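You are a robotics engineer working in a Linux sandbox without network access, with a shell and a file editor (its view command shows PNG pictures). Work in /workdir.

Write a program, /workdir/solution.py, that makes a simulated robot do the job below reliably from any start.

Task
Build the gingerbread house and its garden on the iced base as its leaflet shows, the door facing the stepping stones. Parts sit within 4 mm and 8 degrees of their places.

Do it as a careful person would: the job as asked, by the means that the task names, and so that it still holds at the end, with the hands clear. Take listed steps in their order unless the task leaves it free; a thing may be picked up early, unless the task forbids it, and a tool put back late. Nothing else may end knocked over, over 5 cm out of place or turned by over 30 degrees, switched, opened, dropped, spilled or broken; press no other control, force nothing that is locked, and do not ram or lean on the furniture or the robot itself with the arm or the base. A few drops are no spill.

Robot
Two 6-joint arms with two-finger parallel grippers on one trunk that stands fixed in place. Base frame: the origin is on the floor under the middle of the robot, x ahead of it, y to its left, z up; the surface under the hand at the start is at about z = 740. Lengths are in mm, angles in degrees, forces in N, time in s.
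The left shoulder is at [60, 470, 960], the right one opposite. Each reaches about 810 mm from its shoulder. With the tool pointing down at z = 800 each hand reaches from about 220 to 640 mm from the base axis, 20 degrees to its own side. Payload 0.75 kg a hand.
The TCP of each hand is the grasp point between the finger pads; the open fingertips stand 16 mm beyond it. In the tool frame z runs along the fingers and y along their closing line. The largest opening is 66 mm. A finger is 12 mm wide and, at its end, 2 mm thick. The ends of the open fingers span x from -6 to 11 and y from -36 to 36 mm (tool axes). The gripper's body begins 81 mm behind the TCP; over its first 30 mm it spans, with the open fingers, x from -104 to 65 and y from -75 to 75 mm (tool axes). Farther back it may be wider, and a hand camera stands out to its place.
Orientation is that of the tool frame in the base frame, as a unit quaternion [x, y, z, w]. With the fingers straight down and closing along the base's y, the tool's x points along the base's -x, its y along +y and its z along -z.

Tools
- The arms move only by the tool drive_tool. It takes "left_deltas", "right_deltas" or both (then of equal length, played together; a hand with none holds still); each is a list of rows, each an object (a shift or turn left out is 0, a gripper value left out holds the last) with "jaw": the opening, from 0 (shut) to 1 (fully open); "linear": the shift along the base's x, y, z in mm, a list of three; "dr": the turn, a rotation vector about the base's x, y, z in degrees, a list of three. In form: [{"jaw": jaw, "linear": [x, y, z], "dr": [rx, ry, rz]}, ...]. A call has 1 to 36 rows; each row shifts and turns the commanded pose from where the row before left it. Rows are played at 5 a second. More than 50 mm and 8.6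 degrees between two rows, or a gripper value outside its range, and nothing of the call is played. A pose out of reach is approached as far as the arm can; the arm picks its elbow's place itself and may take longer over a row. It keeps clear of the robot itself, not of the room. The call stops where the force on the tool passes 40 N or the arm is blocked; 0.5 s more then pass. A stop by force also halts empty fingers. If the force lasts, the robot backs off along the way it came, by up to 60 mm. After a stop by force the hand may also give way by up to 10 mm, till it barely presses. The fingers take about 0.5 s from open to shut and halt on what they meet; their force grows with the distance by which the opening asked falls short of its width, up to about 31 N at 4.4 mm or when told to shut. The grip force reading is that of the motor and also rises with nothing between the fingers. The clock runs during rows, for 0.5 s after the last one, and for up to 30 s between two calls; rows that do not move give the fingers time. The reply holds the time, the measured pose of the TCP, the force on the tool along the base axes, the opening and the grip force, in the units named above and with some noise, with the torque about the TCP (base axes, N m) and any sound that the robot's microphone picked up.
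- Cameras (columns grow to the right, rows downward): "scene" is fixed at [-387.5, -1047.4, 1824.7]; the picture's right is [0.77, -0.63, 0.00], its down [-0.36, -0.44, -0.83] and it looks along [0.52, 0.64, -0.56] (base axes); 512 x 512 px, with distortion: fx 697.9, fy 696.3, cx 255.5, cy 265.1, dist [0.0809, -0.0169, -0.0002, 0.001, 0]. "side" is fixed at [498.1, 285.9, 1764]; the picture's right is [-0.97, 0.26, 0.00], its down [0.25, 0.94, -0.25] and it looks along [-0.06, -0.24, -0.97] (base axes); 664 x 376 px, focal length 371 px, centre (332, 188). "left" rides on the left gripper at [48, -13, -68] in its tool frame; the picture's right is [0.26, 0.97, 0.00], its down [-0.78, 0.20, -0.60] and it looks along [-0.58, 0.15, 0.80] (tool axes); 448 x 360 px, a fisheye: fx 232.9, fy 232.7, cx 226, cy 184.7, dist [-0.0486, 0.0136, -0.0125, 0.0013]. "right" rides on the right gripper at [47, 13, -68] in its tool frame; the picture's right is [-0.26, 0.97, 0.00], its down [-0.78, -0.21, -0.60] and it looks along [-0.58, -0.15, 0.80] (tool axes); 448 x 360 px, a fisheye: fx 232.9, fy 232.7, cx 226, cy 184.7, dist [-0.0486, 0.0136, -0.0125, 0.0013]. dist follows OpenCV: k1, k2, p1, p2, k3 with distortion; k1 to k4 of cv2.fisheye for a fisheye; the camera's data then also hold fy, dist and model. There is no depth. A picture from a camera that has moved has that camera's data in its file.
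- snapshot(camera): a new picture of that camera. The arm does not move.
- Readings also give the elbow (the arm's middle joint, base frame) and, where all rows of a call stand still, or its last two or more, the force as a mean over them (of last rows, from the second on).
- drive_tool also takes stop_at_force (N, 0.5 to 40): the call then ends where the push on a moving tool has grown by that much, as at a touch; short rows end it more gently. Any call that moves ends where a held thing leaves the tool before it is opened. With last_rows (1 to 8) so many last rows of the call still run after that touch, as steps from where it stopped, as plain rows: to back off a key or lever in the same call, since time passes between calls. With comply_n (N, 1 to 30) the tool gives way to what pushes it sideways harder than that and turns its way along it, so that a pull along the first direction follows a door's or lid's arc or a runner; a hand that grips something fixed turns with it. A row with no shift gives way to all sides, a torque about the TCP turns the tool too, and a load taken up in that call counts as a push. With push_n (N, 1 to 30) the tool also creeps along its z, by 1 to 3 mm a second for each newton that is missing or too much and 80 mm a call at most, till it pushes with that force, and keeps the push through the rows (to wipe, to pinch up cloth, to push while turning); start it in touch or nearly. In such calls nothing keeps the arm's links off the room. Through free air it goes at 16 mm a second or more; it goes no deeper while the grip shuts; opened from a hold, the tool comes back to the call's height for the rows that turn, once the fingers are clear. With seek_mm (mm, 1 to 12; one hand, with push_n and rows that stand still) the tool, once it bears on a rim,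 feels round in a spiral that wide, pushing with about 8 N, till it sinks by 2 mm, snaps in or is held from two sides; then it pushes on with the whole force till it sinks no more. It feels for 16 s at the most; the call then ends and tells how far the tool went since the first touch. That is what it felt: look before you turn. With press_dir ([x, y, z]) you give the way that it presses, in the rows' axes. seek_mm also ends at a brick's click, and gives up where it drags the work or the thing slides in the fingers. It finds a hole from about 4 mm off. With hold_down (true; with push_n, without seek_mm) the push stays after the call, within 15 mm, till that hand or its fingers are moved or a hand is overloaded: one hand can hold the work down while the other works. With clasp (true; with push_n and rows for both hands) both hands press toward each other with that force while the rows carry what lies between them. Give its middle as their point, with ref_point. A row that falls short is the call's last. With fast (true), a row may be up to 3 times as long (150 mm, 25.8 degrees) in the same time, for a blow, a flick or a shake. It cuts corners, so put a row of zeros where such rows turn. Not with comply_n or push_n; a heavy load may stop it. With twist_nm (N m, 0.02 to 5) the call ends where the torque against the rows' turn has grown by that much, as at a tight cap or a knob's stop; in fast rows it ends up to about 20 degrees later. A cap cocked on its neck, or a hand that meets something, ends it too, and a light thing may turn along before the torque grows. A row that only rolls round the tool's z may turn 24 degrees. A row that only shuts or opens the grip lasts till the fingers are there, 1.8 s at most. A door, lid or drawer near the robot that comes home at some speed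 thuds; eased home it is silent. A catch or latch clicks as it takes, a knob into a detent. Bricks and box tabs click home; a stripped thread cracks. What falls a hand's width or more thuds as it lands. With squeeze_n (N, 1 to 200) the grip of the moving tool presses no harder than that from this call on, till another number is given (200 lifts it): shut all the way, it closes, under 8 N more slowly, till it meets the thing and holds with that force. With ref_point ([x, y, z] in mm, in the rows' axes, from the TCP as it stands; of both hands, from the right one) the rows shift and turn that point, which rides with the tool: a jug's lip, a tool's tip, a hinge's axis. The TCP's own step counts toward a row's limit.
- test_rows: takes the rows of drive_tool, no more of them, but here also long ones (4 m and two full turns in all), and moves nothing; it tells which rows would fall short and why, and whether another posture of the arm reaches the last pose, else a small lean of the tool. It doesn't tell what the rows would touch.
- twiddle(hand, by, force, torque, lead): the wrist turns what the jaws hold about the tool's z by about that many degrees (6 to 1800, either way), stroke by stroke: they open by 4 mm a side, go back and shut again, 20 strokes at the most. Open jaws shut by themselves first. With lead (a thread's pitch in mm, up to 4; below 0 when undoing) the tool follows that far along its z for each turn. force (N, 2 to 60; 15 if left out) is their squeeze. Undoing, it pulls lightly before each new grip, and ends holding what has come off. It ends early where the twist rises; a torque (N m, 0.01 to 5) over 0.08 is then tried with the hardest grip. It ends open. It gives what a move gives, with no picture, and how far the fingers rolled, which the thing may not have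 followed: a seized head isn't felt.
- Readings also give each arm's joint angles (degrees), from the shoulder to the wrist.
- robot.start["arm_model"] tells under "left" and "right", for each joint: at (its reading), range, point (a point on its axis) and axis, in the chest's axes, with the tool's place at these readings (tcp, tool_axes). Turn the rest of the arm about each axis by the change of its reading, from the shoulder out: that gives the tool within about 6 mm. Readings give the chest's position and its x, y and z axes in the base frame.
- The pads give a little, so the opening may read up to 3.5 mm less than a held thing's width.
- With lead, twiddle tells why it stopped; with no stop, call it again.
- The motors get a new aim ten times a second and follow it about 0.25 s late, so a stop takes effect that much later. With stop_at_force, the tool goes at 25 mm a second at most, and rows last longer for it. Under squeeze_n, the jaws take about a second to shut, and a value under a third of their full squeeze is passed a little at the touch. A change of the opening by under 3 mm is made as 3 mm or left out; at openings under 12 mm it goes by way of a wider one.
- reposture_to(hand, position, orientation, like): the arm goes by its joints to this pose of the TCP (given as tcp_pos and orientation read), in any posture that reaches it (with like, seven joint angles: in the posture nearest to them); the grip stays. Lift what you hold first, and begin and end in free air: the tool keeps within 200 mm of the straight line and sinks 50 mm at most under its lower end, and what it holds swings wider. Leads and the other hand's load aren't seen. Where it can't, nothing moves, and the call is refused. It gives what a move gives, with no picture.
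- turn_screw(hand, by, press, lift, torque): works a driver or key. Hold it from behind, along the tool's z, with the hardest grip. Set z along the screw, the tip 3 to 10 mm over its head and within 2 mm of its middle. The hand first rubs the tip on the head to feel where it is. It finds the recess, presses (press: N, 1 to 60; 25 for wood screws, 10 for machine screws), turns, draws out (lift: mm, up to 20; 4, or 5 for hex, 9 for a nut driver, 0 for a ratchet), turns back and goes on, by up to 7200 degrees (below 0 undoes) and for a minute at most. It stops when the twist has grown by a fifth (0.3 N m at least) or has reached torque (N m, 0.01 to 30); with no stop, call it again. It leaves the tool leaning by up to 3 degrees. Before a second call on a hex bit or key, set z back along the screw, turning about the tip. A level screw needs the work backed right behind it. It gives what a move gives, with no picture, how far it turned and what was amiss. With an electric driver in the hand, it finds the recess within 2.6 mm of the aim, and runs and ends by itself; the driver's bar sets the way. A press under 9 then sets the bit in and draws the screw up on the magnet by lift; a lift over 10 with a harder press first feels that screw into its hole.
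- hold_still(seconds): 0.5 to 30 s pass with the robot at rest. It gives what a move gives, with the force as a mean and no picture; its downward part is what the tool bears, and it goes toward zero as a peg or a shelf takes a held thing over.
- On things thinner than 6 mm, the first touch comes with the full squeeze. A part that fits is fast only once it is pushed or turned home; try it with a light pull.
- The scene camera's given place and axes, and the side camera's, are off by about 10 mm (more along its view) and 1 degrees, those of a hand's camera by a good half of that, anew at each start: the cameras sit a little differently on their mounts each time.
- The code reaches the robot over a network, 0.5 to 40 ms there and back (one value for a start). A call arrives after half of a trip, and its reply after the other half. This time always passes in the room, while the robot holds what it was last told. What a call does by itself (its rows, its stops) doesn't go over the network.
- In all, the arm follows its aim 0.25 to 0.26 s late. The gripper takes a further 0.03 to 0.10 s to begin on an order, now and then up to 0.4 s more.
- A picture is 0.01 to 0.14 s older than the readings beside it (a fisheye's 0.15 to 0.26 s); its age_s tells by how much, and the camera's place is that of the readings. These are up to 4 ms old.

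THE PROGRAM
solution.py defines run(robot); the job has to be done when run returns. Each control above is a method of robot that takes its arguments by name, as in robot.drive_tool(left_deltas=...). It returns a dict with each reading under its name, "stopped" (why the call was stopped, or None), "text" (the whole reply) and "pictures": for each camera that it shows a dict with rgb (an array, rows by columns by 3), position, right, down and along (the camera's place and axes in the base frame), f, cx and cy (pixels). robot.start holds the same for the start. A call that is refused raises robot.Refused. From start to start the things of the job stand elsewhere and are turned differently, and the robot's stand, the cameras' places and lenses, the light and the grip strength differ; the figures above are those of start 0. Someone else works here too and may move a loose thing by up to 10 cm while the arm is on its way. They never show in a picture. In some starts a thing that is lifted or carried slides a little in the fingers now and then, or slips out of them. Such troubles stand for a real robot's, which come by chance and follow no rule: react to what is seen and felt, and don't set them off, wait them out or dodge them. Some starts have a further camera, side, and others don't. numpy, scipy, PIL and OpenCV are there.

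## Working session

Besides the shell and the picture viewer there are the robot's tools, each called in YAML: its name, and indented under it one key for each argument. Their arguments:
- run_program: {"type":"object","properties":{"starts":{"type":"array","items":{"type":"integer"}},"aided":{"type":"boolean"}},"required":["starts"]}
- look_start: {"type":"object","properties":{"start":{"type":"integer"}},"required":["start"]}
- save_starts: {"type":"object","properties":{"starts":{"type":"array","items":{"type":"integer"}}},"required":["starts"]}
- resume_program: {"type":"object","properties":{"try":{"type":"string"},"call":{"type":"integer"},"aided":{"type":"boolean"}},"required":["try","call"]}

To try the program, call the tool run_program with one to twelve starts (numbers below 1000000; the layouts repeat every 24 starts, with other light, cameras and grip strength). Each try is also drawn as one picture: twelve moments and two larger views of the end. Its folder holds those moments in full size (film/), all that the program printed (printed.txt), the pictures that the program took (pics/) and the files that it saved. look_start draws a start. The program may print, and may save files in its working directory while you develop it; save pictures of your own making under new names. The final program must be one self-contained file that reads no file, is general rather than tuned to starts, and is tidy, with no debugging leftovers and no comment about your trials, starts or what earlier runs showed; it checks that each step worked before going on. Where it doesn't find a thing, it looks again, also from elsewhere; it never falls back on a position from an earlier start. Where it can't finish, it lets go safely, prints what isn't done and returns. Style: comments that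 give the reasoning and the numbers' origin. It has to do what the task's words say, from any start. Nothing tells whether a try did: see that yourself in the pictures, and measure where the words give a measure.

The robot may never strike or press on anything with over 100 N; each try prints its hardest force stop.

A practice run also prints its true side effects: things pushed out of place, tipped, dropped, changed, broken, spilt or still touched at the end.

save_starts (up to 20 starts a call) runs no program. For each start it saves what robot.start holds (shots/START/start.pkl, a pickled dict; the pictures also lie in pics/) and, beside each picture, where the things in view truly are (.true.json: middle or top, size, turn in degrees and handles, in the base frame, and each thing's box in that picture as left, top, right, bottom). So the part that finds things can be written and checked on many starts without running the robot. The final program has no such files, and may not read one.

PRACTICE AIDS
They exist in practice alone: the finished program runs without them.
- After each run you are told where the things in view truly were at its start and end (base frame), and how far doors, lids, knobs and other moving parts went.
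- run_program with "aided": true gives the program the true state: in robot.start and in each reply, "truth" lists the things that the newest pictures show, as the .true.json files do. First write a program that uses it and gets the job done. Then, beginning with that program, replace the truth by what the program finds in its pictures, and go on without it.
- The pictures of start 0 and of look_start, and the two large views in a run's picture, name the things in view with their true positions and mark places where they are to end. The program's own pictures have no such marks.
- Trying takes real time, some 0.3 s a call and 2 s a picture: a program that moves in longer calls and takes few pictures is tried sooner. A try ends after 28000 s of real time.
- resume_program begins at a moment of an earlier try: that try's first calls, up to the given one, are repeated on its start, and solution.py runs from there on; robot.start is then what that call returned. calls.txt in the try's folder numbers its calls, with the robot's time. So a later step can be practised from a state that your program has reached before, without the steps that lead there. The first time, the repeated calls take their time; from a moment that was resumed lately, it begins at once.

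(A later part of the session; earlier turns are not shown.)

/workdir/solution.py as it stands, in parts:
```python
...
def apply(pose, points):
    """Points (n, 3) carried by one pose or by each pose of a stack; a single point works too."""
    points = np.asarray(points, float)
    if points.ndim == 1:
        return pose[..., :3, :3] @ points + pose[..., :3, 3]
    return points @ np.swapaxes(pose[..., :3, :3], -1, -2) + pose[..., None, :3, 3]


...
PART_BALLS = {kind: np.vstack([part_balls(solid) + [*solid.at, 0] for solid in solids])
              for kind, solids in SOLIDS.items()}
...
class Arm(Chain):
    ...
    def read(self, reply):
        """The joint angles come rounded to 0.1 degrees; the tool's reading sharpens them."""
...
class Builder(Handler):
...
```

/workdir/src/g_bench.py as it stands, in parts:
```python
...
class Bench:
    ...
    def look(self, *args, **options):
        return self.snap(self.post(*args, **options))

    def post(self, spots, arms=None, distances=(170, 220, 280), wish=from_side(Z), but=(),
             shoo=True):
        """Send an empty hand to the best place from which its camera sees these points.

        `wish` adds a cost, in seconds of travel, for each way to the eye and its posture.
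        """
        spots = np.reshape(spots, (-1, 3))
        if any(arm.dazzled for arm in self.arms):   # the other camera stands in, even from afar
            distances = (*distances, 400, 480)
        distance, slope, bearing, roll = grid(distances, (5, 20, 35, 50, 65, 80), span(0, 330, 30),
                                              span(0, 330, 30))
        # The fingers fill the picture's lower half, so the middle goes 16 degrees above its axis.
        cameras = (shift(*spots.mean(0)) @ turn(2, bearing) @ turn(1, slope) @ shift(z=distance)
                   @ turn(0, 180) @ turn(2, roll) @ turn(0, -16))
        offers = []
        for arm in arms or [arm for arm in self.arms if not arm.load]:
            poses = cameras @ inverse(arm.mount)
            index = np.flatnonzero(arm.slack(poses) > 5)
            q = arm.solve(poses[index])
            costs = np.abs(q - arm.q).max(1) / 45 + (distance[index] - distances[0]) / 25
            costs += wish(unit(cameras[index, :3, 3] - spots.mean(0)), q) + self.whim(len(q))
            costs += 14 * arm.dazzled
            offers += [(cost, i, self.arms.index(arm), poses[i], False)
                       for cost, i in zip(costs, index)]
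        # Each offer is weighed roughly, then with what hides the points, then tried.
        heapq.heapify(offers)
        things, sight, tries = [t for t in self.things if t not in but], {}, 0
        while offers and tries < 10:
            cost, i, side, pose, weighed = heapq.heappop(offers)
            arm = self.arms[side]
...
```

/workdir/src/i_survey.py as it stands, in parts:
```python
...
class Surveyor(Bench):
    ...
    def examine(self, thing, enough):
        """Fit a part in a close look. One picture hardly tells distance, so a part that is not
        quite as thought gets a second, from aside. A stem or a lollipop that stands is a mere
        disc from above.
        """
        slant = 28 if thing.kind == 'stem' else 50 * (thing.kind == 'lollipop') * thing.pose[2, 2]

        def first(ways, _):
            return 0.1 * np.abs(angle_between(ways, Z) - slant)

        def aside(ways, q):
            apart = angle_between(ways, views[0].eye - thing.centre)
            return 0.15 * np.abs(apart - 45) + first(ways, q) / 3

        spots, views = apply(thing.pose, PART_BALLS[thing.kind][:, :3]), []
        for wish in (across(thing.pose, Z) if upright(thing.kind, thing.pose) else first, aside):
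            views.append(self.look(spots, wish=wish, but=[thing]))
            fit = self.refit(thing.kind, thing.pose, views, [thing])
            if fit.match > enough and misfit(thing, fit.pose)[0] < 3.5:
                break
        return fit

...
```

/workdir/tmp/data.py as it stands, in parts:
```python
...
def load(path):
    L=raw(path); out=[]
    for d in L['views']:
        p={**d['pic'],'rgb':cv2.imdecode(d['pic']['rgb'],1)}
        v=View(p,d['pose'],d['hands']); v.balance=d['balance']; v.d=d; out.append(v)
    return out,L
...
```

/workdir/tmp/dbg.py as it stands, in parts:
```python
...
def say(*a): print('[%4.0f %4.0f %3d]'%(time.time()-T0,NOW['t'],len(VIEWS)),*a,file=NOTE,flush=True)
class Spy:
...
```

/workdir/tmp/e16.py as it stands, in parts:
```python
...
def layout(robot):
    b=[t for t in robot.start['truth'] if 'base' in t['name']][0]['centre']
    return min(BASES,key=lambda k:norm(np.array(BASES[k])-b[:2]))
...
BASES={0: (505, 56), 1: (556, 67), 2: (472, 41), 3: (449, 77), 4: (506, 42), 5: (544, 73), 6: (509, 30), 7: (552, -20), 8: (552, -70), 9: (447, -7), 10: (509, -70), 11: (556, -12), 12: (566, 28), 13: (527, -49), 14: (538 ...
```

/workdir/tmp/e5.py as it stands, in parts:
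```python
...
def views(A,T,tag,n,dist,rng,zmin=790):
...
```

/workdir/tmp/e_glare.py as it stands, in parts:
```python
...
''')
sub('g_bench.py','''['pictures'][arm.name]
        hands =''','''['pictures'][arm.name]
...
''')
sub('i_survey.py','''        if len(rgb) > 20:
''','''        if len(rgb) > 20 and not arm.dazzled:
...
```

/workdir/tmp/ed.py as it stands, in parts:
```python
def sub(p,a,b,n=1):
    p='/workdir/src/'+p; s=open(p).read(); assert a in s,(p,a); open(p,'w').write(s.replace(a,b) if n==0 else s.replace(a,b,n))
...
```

```bash
cd /workdir/tmp; cat > e_glare2.py <<'E'
from ed import *
sub('g_bench.py','''             shoo=True):
        """Send an empty''','''             shoo=True, glare=5.0):
        """Send an empty''')
sub('g_bench.py','''        `wish` adds a cost, in seconds of travel, for each way to the eye and its posture.
''','''        `wish` adds a cost, in seconds of travel, for each way to the eye and its posture; `glare`
        is the cost of a dazzled camera.
''')
sub('g_bench.py','''   # the other camera stands in, even from afar''','''   # the other may have to look from afar''')
sub('g_bench.py','14 * arm.dazzled','glare * arm.dazzled')
sub('i_survey.py','''        spots, views = apply(thing.pose, PART_BALLS[thing.kind][:, :3]), []
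''','''        spots, views = apply(thing.pose, PART_BALLS[thing.kind][:, :3]), []
        glare = 20 if thing.kind == 'stem' else 5   # it burns out along with the table's sheen
''')
sub('i_survey.py','''            views.append(self.look(spots, wish=wish, but=[thing]))
''','''            views.append(self.look(spots, wish=wish, but=[thing], glare=glare))
''')
E
python3 e_glare2.py
cat > s2.py <<'E'
GLARE={9:('right',200),11:('right',200),14:('left',190),18:('right',165)}
def setup(robot):
    LIMIT[0]=3300; MAXSET[0]=8
    if layout(robot) in GLARE:
        name,to=GLARE[layout(robot)]; k=(to+14)/(np.median(robot.start['pictures'][name]['rgb'][...,2])+14); k=min(k,2.5)
        def burn(r):
            p=r.get('pictures',{}).get(name)
            if p: p['rgb']=np.uint8(np.clip((np.float32(p['rgb'])+14)*k-14,0,254)*(p['rgb'].max(2,keepdims=True)>3))
            return r
        burn(robot.start); say('simulated glare',name,k,(robot.start['pictures'][name]['rgb'][...,1]>249).mean())
        old=Spy.__getattr__
        Spy.__getattr__=lambda s,n:(lambda **kw:burn(old(s,n)(**kw))) if n=='snapshot' else old(s,n)
E
cd ..; awk 'length>100' src/*.py; python3 build.py tmp/dbg.py tmp/e16.py tmp/s2.py; python3 - <<'E'
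import pickle,os,sys
os.chdir('/workdir/tmp'); sys.path.insert(0,'/workdir')
import solution as S, numpy as np
class R: Refused=KeyError
for k in (1017,1019,14,18):
    r=R(); r.start=pickle.load(open(f'/workdir/shots/{k}/start.pkl','rb')); r.start['truth']=[{'name':'iced base','centre':[*S.BASES[k%24],749]}]
    S.setup(r); b=S.Builder(S.Spy(r)); print(k,[a.dazzled for a in b.arms])
print(open('note.txt').read())
E
rm -rf __pycache__
```

```text
1017 [np.False_, np.True_]
1019 [np.False_, np.True_]
14 [np.True_, np.False_]
18 [np.False_, np.True_]
[   0    0   0] simulated glare right 2.2291666666666665 0.5199776785714286
[  12    0   0] simulated glare right 1.8938053097345133 0.5834883432539683
[  23    0   0] simulated glare left 2.5 0.50625
[  34    0   0] simulated glare right 1.8453608247422681 0.3166232638888889
```

run_program:
  starts: [196,1017,1019,1022,1026]
  aided: true

```text
start 196: the program ran to its end; ended at 3040 s after 1919 calls; force stops 0; side effects: none; picture: runs/048_start196/film.png
truly, at the start (base frame, mm): iced base middle [506.0, 42.0, 749.0], turned 92.0 degrees; side wall middle [536.0, 318.0, 775.0], turned -81.0 degrees; footed tree half middle [449.0, 350.0, 779.0], turned -81.0 degrees; pointed tree half middle [462.0, 261.0, 782.0], turned -81.0 degrees; side wall middle [577.0, 324.0, 775.0], turned -81.0 degrees; footed tree half middle [503.0, 267.0, 779.0], turned -81.0 degrees; pointed tree half middle [489.0, 356.0, 782.0], turned -81.0 degrees; door gable middle [658.0, 336.0, 791.0], turned -81.0 degrees; window gable middle [617.0, 330.0, 791.0], turned -81.0 degrees; chocolate fence middle [405.0, 364.0, 764.0], turned -81.0 degrees; chocolate fence middle [415.0, 299.0, 764.0], turned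 -81.0 degrees; chocolate fence middle [425.0, 234.0, 764.0], turned -81.0 degrees; lollipop middle [324.0, -1.0, 747.0], turned 147.0 degrees; roof panel middle [547.0, -183.0, 755.0], turned -24.0 degrees; lollipop middle [680.0, -104.0, 747.0], turned -105.0 degrees; roof panel middle [658.0, -200.0, 755.0], turned 0.0 degrees
truly, at the end (base frame, mm): iced base middle [373.0, 47.0, 749.0], turned 94.0 degrees; side wall middle [352.0, -31.0, 779.0], turned 4.0 degrees; footed tree half middle [310.0, 132.0, 782.0], turned 94.0 degrees; pointed tree half middle [310.0, 132.0, 795.0], turned 5.0 degrees; side wall middle [345.0, 53.0, 779.0], turned 4.0 degrees; footed tree half middle [386.0, 138.0, 782.0], turned -86.0 degrees; pointed tree half middle [386.0, 139.0, 795.0], turned 4.0 degrees; door gable middle [389.0, 15.0, 803.0], turned -86.0 degrees; window gable middle [309.0, 9.0, 803.0], turned -86.0 degrees; chocolate fence middle [406.0, 364.0, 764.0], turned -81.0 degrees; chocolate fence middle [416.0, 299.0, 764.0], turned -81.0 degrees; chocolate fence middle [426.0, 234.0, 764.0], turned -81.0 degrees; lollipop middle [462.0, -257.0, 747.0], turned -33.0 degrees; roof panel middle [347.0, 49.0, 832.0], turned 94.0 degrees; lollipop middle [680.0, -104.0, 747.0], turned -105.0 degrees; roof panel middle [350.0, -25.0, 832.0], turned -86.0 degrees
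Looking again: the lollipop has shifted in the hand.
Looking again: the candy stick was missed.
Looking again: the stem is no longer where it was.
Looking again: no stem can be reached.
Looking again: no stem can be reached.
Looking again: no stem can be reached.
Looking again: no stem can be reached.
Looking again: no stem can be reached.
Looking again: no stem can be reached.
Looking again: no stem can be reached.
Looking again: no stem can be reached.

start 1017: the program ran to its end; ended at 3044 s after 1968 calls; force stops 0; side effects: none; picture: runs/048_start1017/film.png
truly, at the start (base frame, mm): iced base middle [447.0, -7.0, 749.0], turned 178.0 degrees; side wall middle [533.0, 222.0, 775.0], turned -88.0 degrees; footed tree half middle [449.0, 264.0, 779.0], turned -88.0 degrees; pointed tree half middle [452.0, 174.0, 782.0], turned -88.0 degrees; side wall middle [574.0, 223.0, 775.0], turned -88.0 degrees; footed tree half middle [493.0, 175.0, 779.0], turned -88.0 degrees; pointed tree half middle [490.0, 265.0, 782.0], turned -88.0 degrees; door gable middle [656.0, 226.0, 791.0], turned -88.0 degrees; window gable middle [615.0, 224.0, 791.0], turned -88.0 degrees; chocolate fence middle [408.0, 283.0, 764.0], turned -88.0 degrees; chocolate fence middle [410.0, 218.0, 764.0], turned -88.0 degrees; chocolate fence middle [412.0, 152.0, 764.0], turned -88.0 degrees; lollipop middle [309.0, -244.0, 747.0], turned 160.0 degrees; roof panel middle [561.0, -233.0, 755.0], turned 1.0 degrees; lollipop middle [383.0, -214.0, 747.0], turned 15.0 degrees; roof panel middle [687.0, -319.0, 755.0], turned 160.0 degrees
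truly, at the end (base frame, mm): iced base middle [356.0, -3.0, 749.0], turned 177.0 degrees; side wall middle [348.0, -31.0, 779.0], turned -93.0 degrees; footed tree half middle [268.0, 19.0, 782.0], turned 177.0 degrees; pointed tree half middle [269.0, 18.0, 795.0], turned -93.0 degrees; side wall middle [432.0, -35.0, 779.0], turned -93.0 degrees; footed tree half middle [264.0, -56.0, 782.0], turned -3.0 degrees; pointed tree half middle [265.0, -57.0, 795.0], turned 87.0 degrees; door gable middle [392.0, 6.0, 803.0], turned -4.0 degrees; window gable middle [387.0, -74.0, 803.0], turned -3.0 degrees; chocolate fence middle [270.0, 82.0, 768.0], turned -3.0 degrees; chocolate fence middle [455.0, 73.0, 768.0], turned -4.0 degrees; chocolate fence middle [331.0, 79.0, 768.0], turned -3.0 degrees; lollipop middle [359.0, 50.0, 776.0], turned 56.0 degrees; roof panel middle [353.0, -30.0, 832.0], turned 176.0 degrees; lollipop middle [446.0, 45.0, 776.0], turned 21.0 degrees; roof panel middle [427.0, -35.0, 832.0], turned -4.0 degrees
Looking again: the stem is no longer where it was.
Looking again: the lollipop is no longer where it was.
Looking again: the lollipop is no longer where it was.
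Looking again: the lollipop is no longer where it was.
Looking again: the lollipop is no longer where it was.
The house and its garden are built.

start 1019: the program ran to its end; ended at 2882 s after 1907 calls; force stops 0; side effects: none; picture: runs/048_start1019/film.png
truly, at the start (base frame, mm): iced base middle [556.0, -12.0, 749.0], turned 2.0 degrees; side wall middle [444.0, 262.0, 775.0], turned -101.0 degrees; footed tree half middle [372.0, 322.0, 779.0], turned -101.0 degrees; pointed tree half middle [355.0, 234.0, 782.0], turned -101.0 degrees; side wall middle [484.0, 254.0, 775.0], turned -101.0 degrees; footed tree half middle [395.0, 226.0, 779.0], turned -101.0 degrees; pointed tree half middle [413.0, 314.0, 782.0], turned -101.0 degrees; door gable middle [564.0, 238.0, 791.0], turned -101.0 degrees; window gable middle [524.0, 246.0, 791.0], turned -101.0 degrees; chocolate fence middle [336.0, 351.0, 764.0], turned -101.0 degrees; chocolate fence middle [323.0, 286.0, 764.0], turned -101.0 degrees; chocolate fence middle [310.0, 222.0, 764.0], turned -101.0 degrees; lollipop middle [336.0, -30.0, 747.0], turned 89.0 degrees; roof panel middle [322.0, -149.0, 755.0], turned 148.0 degrees; lollipop middle [551.0, -179.0, 747.0], turned 108.0 degrees; roof panel middle [743.0, -273.0, 755.0], turned -14.0 degrees
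truly, at the end (base frame, mm): iced base middle [400.0, -25.0, 749.0], turned -16.0 degrees; side wall middle [334.0, 25.0, 779.0], turned -107.0 degrees; footed tree half middle [482.0, -67.0, 782.0], turned -16.0 degrees; pointed tree half middle [483.0, -66.0, 795.0], turned -107.0 degrees; side wall middle [415.0, 1.0, 779.0], turned -107.0 degrees; footed tree half middle [502.0, 4.0, 782.0], turned 164.0 degrees; pointed tree half middle [502.0, 3.0, 795.0], turned 75.0 degrees; door gable middle [362.0, -26.0, 803.0], turned -17.0 degrees; window gable middle [387.0, 51.0, 803.0], turned -17.0 degrees; chocolate fence middle [337.0, 351.0, 764.0], turned -101.0 degrees; chocolate fence middle [324.0, 286.0, 764.0], turned -101.0 degrees; chocolate fence middle [310.0, 222.0, 764.0], turned -102.0 degrees; lollipop middle [558.0, -295.0, 747.0], turned 20.0 degrees; roof panel middle [410.0, 2.0, 832.0], turned -18.0 degrees; lollipop middle [551.0, -179.0, 747.0], turned 108.0 degrees; roof panel middle [340.0, 25.0, 832.0], turned 162.0 degrees
Looking again: the roof has shifted in the hand.
Looking again: no stem can be reached.
Looking again: no stem can be reached.
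Looking again: no stem can be reached.
Looking again: no stem can be reached.
Looking again: no place to look from.
Looking again: no place to look from.
Looking again: no place to look from.
Looking again: no place to look from.
Looking again: no place to look from.

start 1022: the program ran to its end; ended at 547 s after 352 calls; force stops 0; side effects: none; picture: runs/048_start1022/film.png
truly, at the start (base frame, mm): iced base middle [538.0, 37.0, 749.0], turned -93.0 degrees; side wall middle [492.0, 326.0, 775.0], turned -77.0 degrees; footed tree half middle [402.0, 351.0, 779.0], turned -77.0 degrees; pointed tree half middle [423.0, 263.0, 782.0], turned -77.0 degrees; side wall middle [532.0, 335.0, 775.0], turned -77.0 degrees; footed tree half middle [463.0, 272.0, 779.0], turned -77.0 degrees; pointed tree half middle [442.0, 360.0, 782.0], turned -77.0 degrees; door gable middle [612.0, 354.0, 791.0], turned -77.0 degrees; window gable middle [572.0, 345.0, 791.0], turned -77.0 degrees; chocolate fence middle [358.0, 361.0, 764.0], turned -77.0 degrees; chocolate fence middle [373.0, 297.0, 764.0], turned -77.0 degrees; chocolate fence middle [388.0, 233.0, 764.0], turned -77.0 degrees; lollipop middle [369.0, -248.0, 747.0], turned 159.0 degrees; roof panel middle [251.0, -91.0, 755.0], turned -173.0 degrees; lollipop middle [545.0, -181.0, 747.0], turned 95.0 degrees; roof panel middle [683.0, -274.0, 755.0], turned -152.0 degrees
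truly, at the end (base frame, mm): iced base middle [538.0, 37.0, 749.0], turned -93.0 degrees; side wall middle [492.0, 326.0, 775.0], turned -77.0 degrees; footed tree half middle [402.0, 351.0, 779.0], turned -77.0 degrees; pointed tree half middle [423.0, 263.0, 782.0], turned -77.0 degrees; side wall middle [532.0, 335.0, 775.0], turned -77.0 degrees; footed tree half middle [463.0, 272.0, 779.0], turned -77.0 degrees; pointed tree half middle [442.0, 360.0, 782.0], turned -77.0 degrees; door gable middle [612.0, 354.0, 791.0], turned -77.0 degrees; window gable middle [572.0, 345.0, 791.0], turned -77.0 degrees; chocolate fence middle [358.0, 361.0, 764.0], turned -77.0 degrees; chocolate fence middle [373.0, 297.0, 764.0], turned -77.0 degrees; chocolate fence middle [388.0, 233.0, 764.0], turned -77.0 degrees; lollipop middle [369.0, -248.0, 747.0], turned 159.0 degrees; roof panel middle [251.0, -91.0, 755.0], turned -173.0 degrees; lollipop middle [545.0, -181.0, 747.0], turned 95.0 degrees; roof panel middle [683.0, -274.0, 755.0], turned -152.0 degrees
Looking again: the iced base was not found.
Looking again: the iced base was not found.
Looking again: the iced base was not found.
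Looking again: the iced base was not found.
Looking again: the iced base was not found.
Looking again: the iced base was not found.
Looking again: the iced base was not found.
Looking again: the iced base was not found.
Looking again: the iced base was not found.

start 1026: the program ran to its end; ended at 2918 s after 1872 calls; force stops 0; side effects: none; picture: runs/048_start1026/film.png
truly, at the start (base frame, mm): iced base middle [535.0, -165.0, 749.0], turned -90.0 degrees; side wall middle [517.0, 110.0, 775.0], turned -88.0 degrees; footed tree half middle [433.0, 152.0, 779.0], turned -88.0 degrees; pointed tree half middle [437.0, 62.0, 782.0], turned -88.0 degrees; side wall middle [558.0, 112.0, 775.0], turned -88.0 degrees; footed tree half middle [478.0, 64.0, 779.0], turned -88.0 degrees; pointed tree half middle [474.0, 153.0, 782.0], turned -88.0 degrees; door gable middle [640.0, 116.0, 791.0], turned -88.0 degrees; window gable middle [599.0, 114.0, 791.0], turned -88.0 degrees; chocolate fence middle [391.0, 171.0, 764.0], turned -88.0 degrees; chocolate fence middle [394.0, 105.0, 764.0], turned -88.0 degrees; chocolate fence middle [397.0, 39.0, 764.0], turned -88.0 degrees; lollipop middle [666.0, -254.0, 748.0], turned 133.0 degrees; roof panel middle [319.0, -243.0, 755.0], turned -55.0 degrees; lollipop middle [362.0, -71.0, 747.0], turned 159.0 degrees; roof panel middle [586.0, -468.0, 755.0], turned 51.0 degrees
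truly, at the end (base frame, mm): iced base middle [521.0, -174.0, 749.0], turned -92.0 degrees; side wall middle [551.0, -98.0, 779.0], turned 178.0 degrees; footed tree half middle [575.0, -265.0, 782.0], turned -92.0 degrees; pointed tree half middle [576.0, -266.0, 795.0], turned 178.0 degrees; side wall middle [548.0, -182.0, 779.0], turned 178.0 degrees; footed tree half middle [501.0, -263.0, 782.0], turned -92.0 degrees; pointed tree half middle [501.0, -262.0, 795.0], turned -2.0 degrees; door gable middle [509.0, -140.0, 803.0], turned -92.0 degrees; window gable middle [589.0, -142.0, 803.0], turned -92.0 degrees; chocolate fence middle [437.0, -263.0, 768.0], turned -92.0 degrees; chocolate fence middle [439.0, -201.0, 768.0], turned -92.0 degrees; chocolate fence middle [443.0, -76.0, 768.0], turned 88.0 degrees; lollipop middle [467.0, -175.0, 776.0], turned 88.0 degrees; roof panel middle [547.0, -178.0, 832.0], turned -92.0 degrees; lollipop middle [472.0, -87.0, 776.0], turned 88.0 degrees; roof panel middle [548.0, -104.0, 832.0], turned 88.0 degrees
Looking again: the stem was missed.
Looking again: the stem is no longer where it was.
The house and its garden are built.
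```

```bash
cd /workdir; for r in 196 1019; do echo == $r; grep -n "stem\|TROUBLE\|follow block" runs/048_start$r/note.txt | cut -c1-210 | head -44; done; echo; head -5 runs/048_start1022/note.txt | cut -c1-200
```

```text
== 196
7:[ 425  245  33] confirm stem [ 693. -298.  760.] 0.62 False m0.61 n156 [ 0.3  1.3  1.8  0.3  1.8 -2. ] 2
8:[ 441  257  35] confirm stem [ 610. -277.  762.] 0.32 False m0.35 n130 [ 1.4 -0.4 -1.2  1.  -0.2  0.2] 2
9:[ 467  273  37] confirm stem [ 695. -299.  751.] 0.33 False m0.40 n158 [-0.7  0.2  0.1  0.1  0.2 -1.9] 2
10:[ 493  288  39] confirm stem [511. 273. 781.] 0.34 False m0.43 n97 [ 0.1  0.2 -0.3 -0.  -0.1  0.5] 2
11:[ 505  288  39] prepare missing ['stem'] ['base [501.  43. 749.]', 'leaflet [838.  40. 875.]', 'rack [533. 317. 746.]', 'block [ 346. -216.  750.]', 'roof [ 541. -183.  756.]', 'roof [ 655. -201.  755.]', 'c
14:[ 582  350  48] follow block [ 346. -216.  750.]m0.56 n592 [1.8 0.3 0.  0.  0.  0. ]
17:[ 625  381  52] confirm stem [ 692. -297.  761.] 0.68 False m0.61 n159 [-0.   0.   0.   0.2  0.3 -0.4] 2
18:[ 655  398  54] confirm stem [764. 275. 747.] 0.58 False m0.18 n117 [ -7.  -13.6   0.2   0.1  -0.2  -0.8] 2
19:[ 671  410  56] confirm stem [ 745. -331.  748.] 0.38 False m0.41 n167 [ 0.5  0.2 -0.2  0.6 -0.  -0.3] 2
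20:[ 691  423  58] confirm stem [511. 274. 781.] 0.48 False m0.47 n92 [-0.3  0.4 -0.5  0.5 -0.1  0.8] 2
21:[ 705  433  60] confirm stem [413. 222. 781.] 0.35 False m0.31 n124 [-0.  -0.   0.2  1.  -0.1 -0. ] 2
22:[ 727  445  62] confirm stem [449. 225. 765.] 0.38 False m0.47 n125 [-0.2  0.  -0.5 -0.9 -0.1  0.5] 2
23:[ 741  455  64] confirm stem [444. 220. 768.] 0.35 False m0.27 n154 [ 7.   1.3  1.   0.  -0.3  0.5] 2
24:[ 749  455  64] take_stock missing ['stem']
31:[ 817  501  68] put_down TROUBLE the lollipop has shifted in the hand [('put_down', 2507)]
34:[ 911  554  78] follow block [ 346. -216.  750.]m0.60 n1181 [ 0.8 -1.   0.1 -0.   0.  -0.4]
37:[ 956  576  80] confirm stem [ 776. -174.  762.] 0.48 False m0.00 n0 [0. 0. 0. 0. 0. 0.] 2
38:[ 956  576  80] confirm stem [ 810. -182.  763.] 0.46 False m0.00 n0 [0. 0. 0. 0. 0. 0.] 2
39:[ 997  592  82] confirm stem [603. 235. 778.] 0.35 False m0.27 n146 [-0.  -0.1 -1.3  0.5 -0.9  0.6] 2
40:[1019  602  84] confirm stem [492. 263. 782.] 0.31 False m0.35 n87 [ 0.   0.1  0.1 -2.6 -0.5 -2.1] 2
41:[1057  617  86] confirm stem [664. 245. 769.] 0.4 False m0.23 n156 [-5.2 -7.6 -0.7  0.6  2.1  9.2] 2
42:[1081  626  88] confirm stem [449. 224. 768.] 0.35 False m0.35 n83 [-0.3  0.  -0.3 -0.6 -0.  -0.3] 2
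43:[1120  642  90] confirm stem [717. 231. 767.] 0.39 False m0.59 n65 [-0.1  0.1  0.1  0.2  0.1  0.1] 2
44:[1144  652  92] confirm stem [ 715. -144.  768.] 0.39 False m0.73 n52 [ 0.  -0.1 -0.4 -0.2  0.1  0.2] 2
45:[1144  652  92] take_stock missing ['stem']
176:[2659 1396 204] pick TROUBLE the candy stick was missed [('pick', 2418), ('close_on', 2385)]
179:[2733 1451 213] follow block [ 346. -216.  750.]m0.67 n575 [ 0.1 -0.4 -0.4 -0.   0.  -0.4]
188:[2885 1549 226] confirm stem [ 694. -299.  761.] 0.54 True m0.58 n159 [ 0.2 -0.3 -0.3 -0.   0.2 -0.2] 2
283:[3735 1930 294] inspect stem [ 692. -297.  759.]m0.77 n70 [ 0.3 -0.  -0.2 -0.7 -0.2  0.4]
284:[3785 1953 295] pick False stem [ 692. -297.  759.] right tilt 47 gap 44.0 slack 15
285:[3790 1956 296] inspect stem [ 692. -297.  759.]m0.87 n78 [ 0.8  0.4 -0.4 -1.  -0.9  0.3]
289:[3849 1988 298] pick True stem [ 697. -296.  779.] right tilt 48 gap 17.9 slack 13
292:[3950 2034 301] inspect TROUBLE the stem is no longer where it was [('inspect', 2849)]
295:[4041 2088 311] follow block [ 346. -216.  750.]m0.03 n983 [ 1.9  2.8 -0.   0.   0.   0.1]
308:[4179 2162 320] confirm stem [244.  -9. 760.] 0.53 False m0.49 n133 [ 0.1 -0.1  0.3  0.2 -0.8  0.5] 2
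309:[4210 2181 322] confirm stem [243.  -3. 748.] 0.76 True m0.70 n171 [ 0.1 -0.6 -0.4  2.   0.7 -1.1] 2
311:[4219 2185 323] inspect stem [244.  -5. 747.]m0.74 n81 [ 0.8 -1.2 -1.3  0.3 -0.1 -0.1]
312:[4220 2185 323] step TROUBLE no stem can be reached [('step', 3001), ('build_in', 2977), ('take', 2872)]
315:[4309 2241 333] follow block [ 346. -216.  750.]m0.03 n630 [ 4.2  0.1 -0.  -0.   0.   0.5]
329:[4443 2314 342] inspect stem [243.  -3. 749.]m0.87 n90 [-0.6  1.9 -1.7 -2.4 -0.8 -0.2]
330:[4444 2314 342] step TROUBLE no stem can be reached [('step', 2999), ('arrange', 2882), ('haul', 2891), ('take', 2872)]
333:[4541 2372 352] follow block [ 346. -216.  750.]m0.10 n997 [-0.7  2.   0.1  0.  -0.  -2. ]
348:[4654 2439 359] inspect stem [243.  -3. 749.]m0.86 n91 [-0.3 -0.1 -2.9 -1.7 -0.5 -1.1]
349:[4656 2439 359] step TROUBLE no stem can be reached [('step', 2999), ('arrange', 2882), ('haul', 2891), ('take', 2872)]
== 1019
9:[ 440  254  35] confirm stem [ 694. -342.  762.] 0.36 False m0.42 n154 [-0.4  0.4  0.6  0.2 -0.9 -0.1] 2
10:[ 456  265  37] confirm stem [ 664. -307.  759.] 0.36 False m0.52 n152 [ 0.8 -0.8 -0.8 -2.3 -0.1 -2. ] 2
11:[ 483  280  39] confirm stem [ 640. -563.  749.] 0.47 False m0.33 n160 [-0.2  0.1  0.3 -0.1  0.3 -0.4] 2
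12:[ 501  291  41] confirm stem [ 853. -205.  749.] 0.38 False m0.47 n151 [ 0.3  0.1 -0.2  0.4  0.   0.6] 2
13:[ 526  306  43] confirm stem [ 676. -103.  782.] 0.54 False m0.48 n125 [ 0.3 -1.  -1.2 -1.6  0.2  1.8] 2
14:[ 538  316  45] confirm stem [ 438. -328.  781.] 0.31 False m0.54 n134 [-1.5  4.   2.1 -1.9 -4.3 -1.9] 2
15:[ 581  342  49] confirm stem [ 443. -325.  765.] 0.49 False m0.47 n117 [ 0.3  0.2 -0.9  0.4 -0.9 -0.5] 2
16:[ 614  364  53] confirm stem [ 492. -307.  765.] 0.38 False m0.68 n28 [ 0.1 -0.1 -0.3 -0.4 -0.1 -1.4] 2
17:[ 639  380  55] confirm stem [ 724. -105.  767.] 0.55 True m0.65 n162 [-0.2  0.1  0.3  0.4  0.2  0.1] 2
18:[ 639  380  55] prepare missing [] ['base [558. -16. 747.]', 'leaflet [844.  38. 875.]', 'rack [445. 260. 744.]', 'block [ 462. -236.  750.]', 'roof [ 323. -153.  757.]', 'roof [ 742. -275.  758.]', 'candy s
25:[ 702  423  59] put_down TROUBLE the roof has shifted in the hand [('put_down', 2507)]
28:[ 800  476  69] follow block [ 462. -236.  750.]m0.56 n771 [ 0.4  0.1 -0.3 -0.   0.  -0.1]
347:[3806 1867 294] inspect stem [726. -85. 771.]m0.66 n81 [-0.   0.2  0.3 -0.1  0.1 -0.5]
348:[3806 1867 294] step TROUBLE no stem can be reached [('step', 3001), ('build_in', 2977), ('take', 2872)]
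351:[3905 1924 304] follow block [ 462. -236.  750.]m0.05 n974 [ 2.  -3.7  0.1  0.  -0.   0.2]
367:[4075 2015 316] inspect stem [728. -83. 771.]m0.60 n56 [ 0.3 -5.4  0.2  0.   0.1  0.3]
368:[4075 2015 316] step TROUBLE no stem can be reached [('step', 3001), ('build_in', 2977), ('take', 2872)]
371:[4173 2076 326] follow block [ 462. -236.  750.]m0.02 n1493 [ 0.4 -1.7 -0.   0.  -0.   1.7]
388:[4337 2168 338] inspect stem [ 742. -107.  777.]m1.00 n8 [ 0.6 -0.5 -0.1  0.1  0.   1. ]
389:[4337 2168 338] step TROUBLE no stem can be reached [('step', 3001), ('build_in', 2977), ('take', 2872)]
392:[4439 2226 348] follow block [ 462. -236.  750.]m0.02 n893 [-1.   2.2  0.   0.  -0.  -0.6]
408:[4589 2312 358] inspect stem [ 744. -111.  778.]m0.89 n27 [ 0.3 -0.1 -0.1 -0.1 -0.   0.6]
409:[4589 2312 358] step TROUBLE no stem can be reached [('step', 3001), ('build_in', 2977), ('take', 2872)]
412:[4686 2370 368] follow block [ 462. -236.  750.]m0.14 n828 [ 0.8 -0.7  0.   0.  -0.   0.2]
428:[4797 2432 376] inspect TROUBLE no place to look from [('inspect', 2846), ('examine', 1740), ('look', 1334), ('post', 1381)]
431:[4891 2490 386] follow block [ 462. -236.  750.]m0.06 n942 [ 1.2 -1.  -0.   0.   0.  -1.9]
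446:[5003 2549 394] inspect TROUBLE no place to look from [('inspect', 2846), ('examine', 1740), ('look', 1334), ('post', 1381)]
449:[5104 2607 403] follow block [ 462. -236.  750.]m0.07 n868 [ 8.2  1.6  0.1  0.  -0.   1.6]
465:[5188 2656 410] inspect TROUBLE no place to look from [('inspect', 2846), ('examine', 1740), ('look', 1334), ('post', 1381)]
468:[5297 2718 420] follow block [ 462. -236.  750.]m0.02 n1081 [ 1.8 -0.9  0.  -0.  -0.  -0.1]
484:[5416 2778 428] inspect TROUBLE no place to look from [('inspect', 2846), ('examine', 1740), ('look', 1334), ('post', 1381)]
487:[5528 2840 438] follow block [ 462. -236.  750.]m0.04 n1302 [ 2.8 -1.5 -0.   0.  -0.  -0.1]
503:[5605 2880 444] inspect TROUBLE no place to look from [('inspect', 2846), ('examine', 1740), ('look', 1334), ('post', 1381)]

[   0    0   0] simulated glare left 2.5 0.4397631448412698
[  99   58   9] prepare TROUBLE the iced base was not found [('prepare', 2790), ('calibrate', 1505)]
[ 183  118  18] prepare TROUBLE the iced base was not found [('prepare', 2790), ('calibrate', 1505)]
[ 289  183  27] prepare TROUBLE the iced base was not found [('prepare', 2790), ('calibrate', 1505)]
[ 383  240  36] prepare TROUBLE the iced base was not found [('prepare', 2790), ('calibrate', 1505)]
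```

```bash
cd /workdir; grep -n "def plan_pick" -A62 src/k_plan.py; grep -n "def seat_costs" -A34 src/k_plan.py
```

```text
219:    def plan_pick(self, things, seat_costs):
220-        """The cheapest way to get one of these parts on its way: (thing, arm, grasp, width)."""
221-        best, least = (np.inf, None), min(each.min() for each in seat_costs.values())
222-        ways = [(self.offers(arm, thing.kind, thing.pose, thing), thing, arm)
223-                for thing, arm in itertools.product(things, self.arms)]
224-        ways.sort(key=lambda way: np.min(way[0].min(1) + seat_costs[way[2]]))
225-        for costs, thing, arm in ways:
226-            grasps, passed = GRASPS[thing.kind], seat_costs[self.other(arm)]
227-            tools = grasps.around(shift())[np.arange(len(costs)), costs.argmin(1)]
228-            laid = thing.kind not in PLATES   # a plate's detour is from hand to hand
229-            costs, detour = costs.min(1), least + 25 + laid * LAYING[thing.kind]
230-            if laid and np.min(costs + detour) < min(np.min(costs + seat_costs[arm]), best[0]):
231-                relay = self.relay_costs(thing, arm, costs, seat_costs)
232-                detour = np.minimum(relay + 22, detour + 40)   # or else it takes two relays
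233-            totals = costs + np.minimum(seat_costs[arm], detour)
234-            for row in np.argsort(costs)[:160] if thing.kind in PLATES else []:
235-                if costs[row] + HAND_OVER + passed.min() >= min(totals.min(), best[0]):
236-                    break
237-                totals[row] = min(totals[row], costs[row] + HAND_OVER
238-                                  + best_pass(tools[row], grasps.widths[row], grasps, passed)[0])
239-            totals += self.whim(len(totals))
240-            row = totals.argmin()
241-            if totals[row] < best[0]:
242-                best = totals[row], (thing, arm, tools[row], grasps.widths[row])
243-        return best[1]
244-
245-    def plan_seating(self, arm, pose):
246-        """The cost of putting the load down at a pose, and the like pose that suits its hold."""
247-        poses = pose @ SYMMETRY[arm.load.kind]
248-        tools = poses @ inverse(arm.hold)
249-        costs = self.effort(arm, tools, arm.width, None, ENTRY[arm.load.kind] + 15, True)
250-        if norm(pose[:3, 3] - arm.load.pose[:3, 3]) < 80:   # so near, it had best not turn much
251-            costs += angle_between(poses[:, :3, :2].sum(-1), arm.load.pose[:3, :2].sum(-1)) / 10
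252-        return costs.min(), poses[costs.argmin()]
253-
254-    def plan_entry(self, arm, pose):
255-        """The poses by which the load goes down into its seat: for each stage a list of them.
256-
257-        A slot leaves 0.6 mm of play to each side, no more than the arm scatters. So a plate goes
258-        in with one corner first, which needs a true aim only across the slot. It then slides up
259-        to the slot's end and is set level, guided by the slot.
260-        """
261-        if arm.load.kind in FALL:   # if it or a finger bore on the roofs, it would prise them apart
262-            poses = shift(z=span(-0.5, 3, 0.5)) @ pose
263-            room = gap_to(carried(poses @ inverse(arm.hold), hand_balls(arm.gap)), self.standing())
264-            return [[poses[np.argmax(room >= min(1.5, room[-1]))]]]
265-        if arm.load.kind == 'roof':   # if let go too high, its eave would hop over the hooks
266-            return [[pose @ shift(0.8, 0, -2.8)]]
267-        foot = FOOT.get(arm.load.kind)
268-        stages = [[raised(pose, gate - 4)] for gate in GATES[arm.load.kind]]
269-        if foot:
270-            shares = np.array([0, 0.5, -0.5, 1, -1])
271-            corners, tilts = np.sign(shares) * foot, turn(1, shares * entry_tilt(arm.load.kind))
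272-            inside, at_end = (stages[0][0] @ shift(corners + shares * gap) @ tilts @ shift(-corners)
273-                              for gap in (-2.5, 2))
274-            costs = self.effort(arm, inside @ inverse(arm.hold), arm.width, None, 16, True)
275-            best = np.argmin(costs - 6 * np.abs(shares))
276-            stages = [[inside[best]], [at_end[best], stages[0][0] @ shift(2 * shares[best])]]
277-        return stages + [[raised(pose, -2)]]
278-
279-    def plan_pass(self, arm, seat_costs, taker_only=False):
280-        """The other hand's grasp on the load: one that leads to its seat in the fewest passes."""
281-        grasps, held, taker = GRASPS[arm.load.kind], inverse(arm.hold), self.other(arm)
188:    def seat_costs(self, kind, seat):
189-        """For each arm, the cost of seating a part with each grasp, and of tilting it for that."""
190-        pose, extra = self.base.pose @ seat, unseen(kind, inverse(GRASPS[kind].tools), 0.25)
191-        costs = {}
192-        for arm in self.arms:
193-            offers = self.offers(arm, kind, pose, None, ENTRY[kind] + 25, extra)
194-            if kind in FOOT:
195-                able = np.where(np.isfinite(offers).any(1), -GRASPS[kind].costs, np.inf)
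196-                tilted = raised(pose, 9) @ turn(1, entry_tilt(kind) * np.array([-1, 1]))
197-                offers += 0.5 * np.min([self.offers(arm, kind, each, None, 16, able).clip(0, 12)
198-                                        for each in tilted], axis=0)
199-            costs[arm] = offers.min(1)
200-        return costs
201-
202-    def taking_cost(self, thing, pose, takers):
203-        """The least cost of taking a part up from a pose, with what each taker's grasps add."""
204-        return min(self.offers(arm, thing.kind, pose, thing, extra=costs).min()
205-                   for arm, costs in takers.items())
206-
207-    def relay_costs(self, thing, arm, picking, seat_costs):
208-        """For each grasp that picks a part well: the cost of laying it down and seating it then."""
209-        takers, totals = able_arms(seat_costs), np.full(len(picking), np.inf)
210-        laying = LAYING[thing.kind]
211-        laying = np.where(picking + laying < np.min(picking + laying) + 8, laying, np.inf)
212-        for cost, pose in itertools.islice(self.free_places(thing, arm, takers), 0, 500, 7):
213-            cost += self.taking_cost(thing, pose, takers)
214-            if cost < totals.min() + 2:
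215-                totals = np.minimum(totals, cost + self.offers(arm, thing.kind, pose, thing,
216-                                                               extra=laying).min(1))
217-        return totals
218-
219-    def plan_pick(self, things, seat_costs):
220-        """The cheapest way to get one of these parts on its way: (thing, arm, grasp, width)."""
221-        best, least = (np.inf, None), min(each.min() for each in seat_costs.values())
222-        ways = [(self.offers(arm, thing.kind, thing.pose, thing), thing, arm)
```

```bash
cd /workdir; sed -n 283,312p runs/048_start196/note.txt | grep -v verify | cut -c1-200; sed -n 1,187p src/k_plan.py
```

```text
[3735 1930 294] inspect stem [ 692. -297.  759.]m0.77 n70 [ 0.3 -0.  -0.2 -0.7 -0.2  0.4]
[3785 1953 295] pick False stem [ 692. -297.  759.] right tilt 47 gap 44.0 slack 15
[3790 1956 296] inspect stem [ 692. -297.  759.]m0.87 n78 [ 0.8  0.4 -0.4 -1.  -0.9  0.3]
[3828 1974 297]   pregrasp m0.21 n81 [ 2.5  1.3  0.9 -0.1 -0.1  0.1]
[3842 1985 297]   closed 17.9/18 force 4.5 [-1.4 -1.9  0.4  0.4 -0.3 -0.5]
[3849 1988 298]   gauge v1  try0 m0.63 n69 [-1.1 -1.4  1.2 -1.8 -8.5  1.7] 
[3849 1988 298] pick True stem [ 697. -296.  779.] right tilt 48 gap 17.9 slack 13
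[3908 2012 299]   gauge v1  try0 m0.69 n69 [ 0.8 -0.9 -1.3 -2.7 -1.7  2.5] 
[3926 2021 299] put_down [235. -51. 740.]
[3950 2034 301] inspect TROUBLE the stem is no longer where it was [('inspect', 2849)]
[4038 2088 311] follow base [369.  49. 748.]m0.89 n679 [ 0.1 -0.4  0.  -0.   0.  -0.2]
[4038 2088 311] follow rack [533. 317. 746.]m0.86 n1129 [ 2.1  0.8 -1.4  0.   0.  -0.1]
[4041 2088 311] follow block [ 346. -216.  750.]m0.03 n983 [ 1.9  2.8 -0.   0.   0.   0.1]
[4149 2146 318] review done
[4179 2162 320] confirm stem [244.  -9. 760.] 0.53 False m0.49 n133 [ 0.1 -0.1  0.3  0.2 -0.8  0.5] 2
[4210 2181 322] confirm stem [243.  -3. 748.] 0.76 True m0.70 n171 [ 0.1 -0.6 -0.4  2.   0.7 -1.1] 2
[4211 2181 322] take_stock missing []
[4219 2185 323] inspect stem [244.  -5. 747.]m0.74 n81 [ 0.8 -1.2 -1.3  0.3 -0.1 -0.1]
[4220 2185 323] step TROUBLE no stem can be reached [('step', 3001), ('build_in', 2977), ('take', 2872)]


# ---------------------------------------------------------------------------------------------
# Planning: which hand takes a part and how, and where the holders must stand for that
# ---------------------------------------------------------------------------------------------
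# Costs are in rough units of risk; an endless cost means that it cannot be done.

BACK = 42.0   # the hand comes and goes along its fingers from this far
HAND_OVER, RELAY = 6.0, 9.0
# The heights over its seat at which a part can catch on something: the rim of a slot or hole,
# the walls' top and the ends of the two notches, the footed tree's tips and the end of its slit,
# the stem's pin. A roof and the candy stick are just laid on.
GATES = {kind: [SLOT_DEPTH] for kind in RESTS}
GATES.update({'window gable': [51, 27.7, 23], 'door gable': [51, 27.7, 23],
              'pointed tree': [58, 29], 'stem': [HOLE_DEPTH], 'lollipop': [HOLE_DEPTH, 10],
              'cap': [8], 'roof': [], 'candy stick': []})
ENTRY = {kind: max(gates, default=5) for kind, gates in GATES.items()}
FOOT = {'wall': 54, 'footed tree': 15, 'fence': 25}   # half the length that goes into a slot
# What rests on a part of each kind.
BEARS = {'wall': ('window gable', 'door gable'), 'window gable': ('roof',), 'door gable': ('roof',),
         'roof': ('candy stick',), 'footed tree': ('pointed tree',), 'stem': ('cap',)}


def entry_tilt(kind):
    """The tilt that lifts one end of a plate's foot 8 mm over the other; 0 if it has no foot."""
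    return np.degrees(np.arcsin(4 / FOOT.get(kind, np.inf)))


def strain(arm, tools, rise=25.0, flattest=65.0, back=BACK):
    """The cost of working at tool poses, by how near the arm comes to its limits."""
    costs = np.full(tools.shape[:-2], np.inf)
    steep = angle_between(tools[..., :3, 2], -Z) < flattest   # or the wrist would touch the table
    tools = tools[steep]
    slack = np.min([arm.slack(poses) for poses in
                    (tools, tools @ shift(z=-back), raised(tools, rise))], axis=0)
    # Within a few degrees of a limit, a joint's order cannot lead it by its sag and friction.
    near = 7 * np.exp(-np.abs(slack) / 12) + 6 * np.exp(-np.abs(slack) / 3)
    # The robot holds a hand back 7 to 16 mm short of its platform, going by its own readings.
    close = np.flatnonzero(off_platform(carried(tools, CORNERS)) < 45)
    hands = carried(arm.forward(arm.solve(tools[close]) - arm.zero), hand_balls(36))
    near[close] += np.interp(off_platform(hands), (7, 12, 18), (35, 5, 0))
    costs[steep] = np.where(slack > 0, near + 2 + 2 * tools[:, 2, 2], np.inf)
    return costs


def padded_fingers(gap):
    """Fingertips may all but touch what a part lies on. Farther back the fingers are less well
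    known and swing wider, so they count as up to 7 mm thicker.
    """
    fingers = hand_balls(gap)[..., :-len(BODY), :]
    fingers[..., 3] += np.clip(0.14 * (TIP_Z - 12 - fingers[..., 2]), 0, 7)
    return fingers


def crowding(tools, widths, things, clearance=gap_to, least=0.3):
    """The cost of working at tool poses, by how near the slightly opened hand comes to things.

    Its body keeps 8 mm from them, also on its way in and out.
    """
    body = np.vstack([BODY + [0, 0, -back, 8] for back in (0, 25, 50)])
    balls = np.concatenate([carried(tools, padded_fingers(widths + 7)), carried(tools, body)], -2)
    gaps = clearance(balls, things) if len(tools) else np.zeros(0)
    return np.where(gaps > least, 4 * np.exp(-gaps / 2.5), np.inf)


def laying_costs(kind):
    """For each grasp: nothing if the part can be laid on the table with it, else a high cost."""
    def unable(rest):
        tools = GRASPS[kind].around(rest)
        lowest = carried(tools, hand_balls(GRASPS[kind].widths[:, None] + 7)) @ [0, 0, 1, -1]
        return ~((tools[..., 2, 2] < -0.62) & (lowest.min(-1) > -0.5)).any(1)

    costs = 30.0 * unable(RESTS[kind][0])
    costs += unseen(kind, inverse(GRASPS[kind].tools), 0.25).clip(0, 8)
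    # A stem may have to be stood up before it can be taken from above, as a narrow seat needs.
    return costs + 12 * unable(RESTS[kind][-1]) * (kind == 'stem')


LAYING = {kind: laying_costs(kind) for kind in RESTS}


def best_pass(held, width, grasps, costs, able=True):
    """The cheapest grasp for the other hand that keeps clear of a hand at `held` on the part."""
    tools = grasps.around(shift())
    able = able & (angle_between(tools[..., :3, 2], held[:3, 2]) > 55)
    costs = np.where(able, costs[:, None], np.inf)
    giver = carried(held, hand_balls(width + 16))
    giver[-len(BODY):, 3] += 8
    order = np.argsort(costs, axis=None)[:min(np.isfinite(costs).sum(), 600)]
    for batch in np.array_split(order, len(order) // 40 + 1) if len(order) else []:
        rows, columns = np.unravel_index(batch, costs.shape)
        takers = carried(tools[rows, columns], hand_balls(grasps.widths[rows] + 16))
        gaps = ball_gaps(takers, giver)
        total = np.where(gaps > 3.5, costs[rows, columns] + 4 * np.exp(-gaps / 5), np.inf)
        for best in np.argsort(total)[:np.isfinite(total).sum()]:
            tool = tools[rows[best], columns[best]]
            backed = np.array([takers[best] - BACK * tool[:, 2], takers[best] + BACK * held[:, 2]])
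            if ball_gaps(backed, giver).min() > 14:   # the gap opens as either hand backs off
                return total[best], tool, grasps.widths[rows[best]]
    return np.inf, None, None


def relayed(grasps, costs):
    """For a sample of the good grasps: the cost of passing a part on to a hand with these costs."""
    totals = np.full(len(costs), np.inf)
    for row in np.random.default_rng(0).permutation(np.flatnonzero(grasps.costs < 3))[:150]:
        totals[row] = grasps.costs[row] + best_pass(grasps.tools[row], grasps.widths[row], grasps,
                                                    costs)[0]
    return totals


def able_arms(seat_costs):
    """Those of the arms' costs that are not endless for every grasp."""
    return {arm: costs for arm, costs in seat_costs.items() if np.isfinite(costs).any()}


def swept(holder, step):
    """Points on a holder's rim all along a shift."""
    x, y = SOLIDS[holder.kind][0].size[:2]
    rim = along(np.array([(x, -y), (x, y), (-x, y), (-x, -y), (x, -y)]), 12)[0]
    rim = np.vstack([rim, np.transpose(grid((-x, x), (-y, y)))])
    rim = apply(holder.pose, np.insert(rim, 2, 3, axis=1))
    return rim + np.linspace(0, 1, int(norm(step) / 12) + 2)[:, None, None] * step


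class Planner(Surveyor):
    def __init__(self, robot):
        super().__init__(robot)
        self.seatings = self.ways_to_seat()

    @staticmethod
    def ways_to_seat():
        """For each part of the leaflet: the grasps, in the base's frame, that are free by then."""
        built, seatings = [Thing('base', shift())], []
        for kind, seat in PARTS:
            grasps = GRASPS[kind]
            tools = grasps.around(seat)
            rows, columns = np.nonzero(tools[..., 2, 2] < -0.55)
            costs = crowding(tools[rows, columns], grasps.widths[rows], built) + grasps.costs[rows]
            costs += unseen(kind, inverse(grasps.tools[rows]), 0.25)
            keep = np.flatnonzero(costs < costs.min() + 4)
            keep = np.random.default_rng(0).permutation(keep)[:220]   # a sample tells enough
            seatings.append((rows[keep], tools[rows, columns][keep], costs[keep]))
            built.append(Thing(kind, seat))
        return seatings

    def built(self):
        """The parts that are built in, in the leaflet's order."""
        return sorted((thing for thing in self.things if thing.seat is not None),
                      key=lambda thing: [kind for kind, _ in PARTS].index(thing.kind))

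    def empty(self, seat):
        return all(norm((seat - thing.seat)[:3, 3]) > 1 for thing in self.built())

    def todo(self):
        return [(kind, seat) for kind, seat in PARTS if self.empty(seat)]

    def loose(self, kind):
        return [thing for thing in self.standing() if thing.kind == kind and thing.seat is None]

    def effort(self, arm, tools, widths, but, rise=25.0, held=False):
        """The cost for an arm to work at tool poses among all standing things but one.

        A part that is held already may have slid, and is allowed more than a plan is: if the
        fingertips land first, it drops the last 2 mm.
        """
        costs = strain(arm, tools, rise, *((73.0, BACK / 2) if held else (64.0, BACK)))
        for pose in arm.barred:
            costs += 4 * ((norm(tools[..., :3, 3] - pose[:3, 3]) < 25)
                          & (angle_between(tools[..., :3, 2], pose[:3, 2]) < 20))
        able = np.isfinite(costs)
        if able.any():
            forearms = carried(arm.links(arm.solve(tools[able]))[2], FOREARM_BALLS)
            costs[able] += np.where(self.clearance(forearms, self.standing(but)) > 10, 0, np.inf)
            costs[able] += crowding(tools[able], np.broadcast_to(widths, able.shape)[able],
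                                    self.standing(but), self.clearance, -2.0 if held else 0.3)
        return costs

    def offers(self, arm, kind, pose, but=None, rise=25.0, extra=0.0):
        """The costs, by grasp and symmetry, for an arm to hold a part at a pose."""
        grasps = GRASPS[kind]
        costs = np.outer(grasps.costs + extra, np.ones(len(SYMMETRY[kind])))
        rows = np.isfinite(costs[:, 0])
        costs[rows] += self.effort(arm, grasps.around(pose)[rows], grasps.widths[rows, None], but,
                                   rise)
        return costs
```

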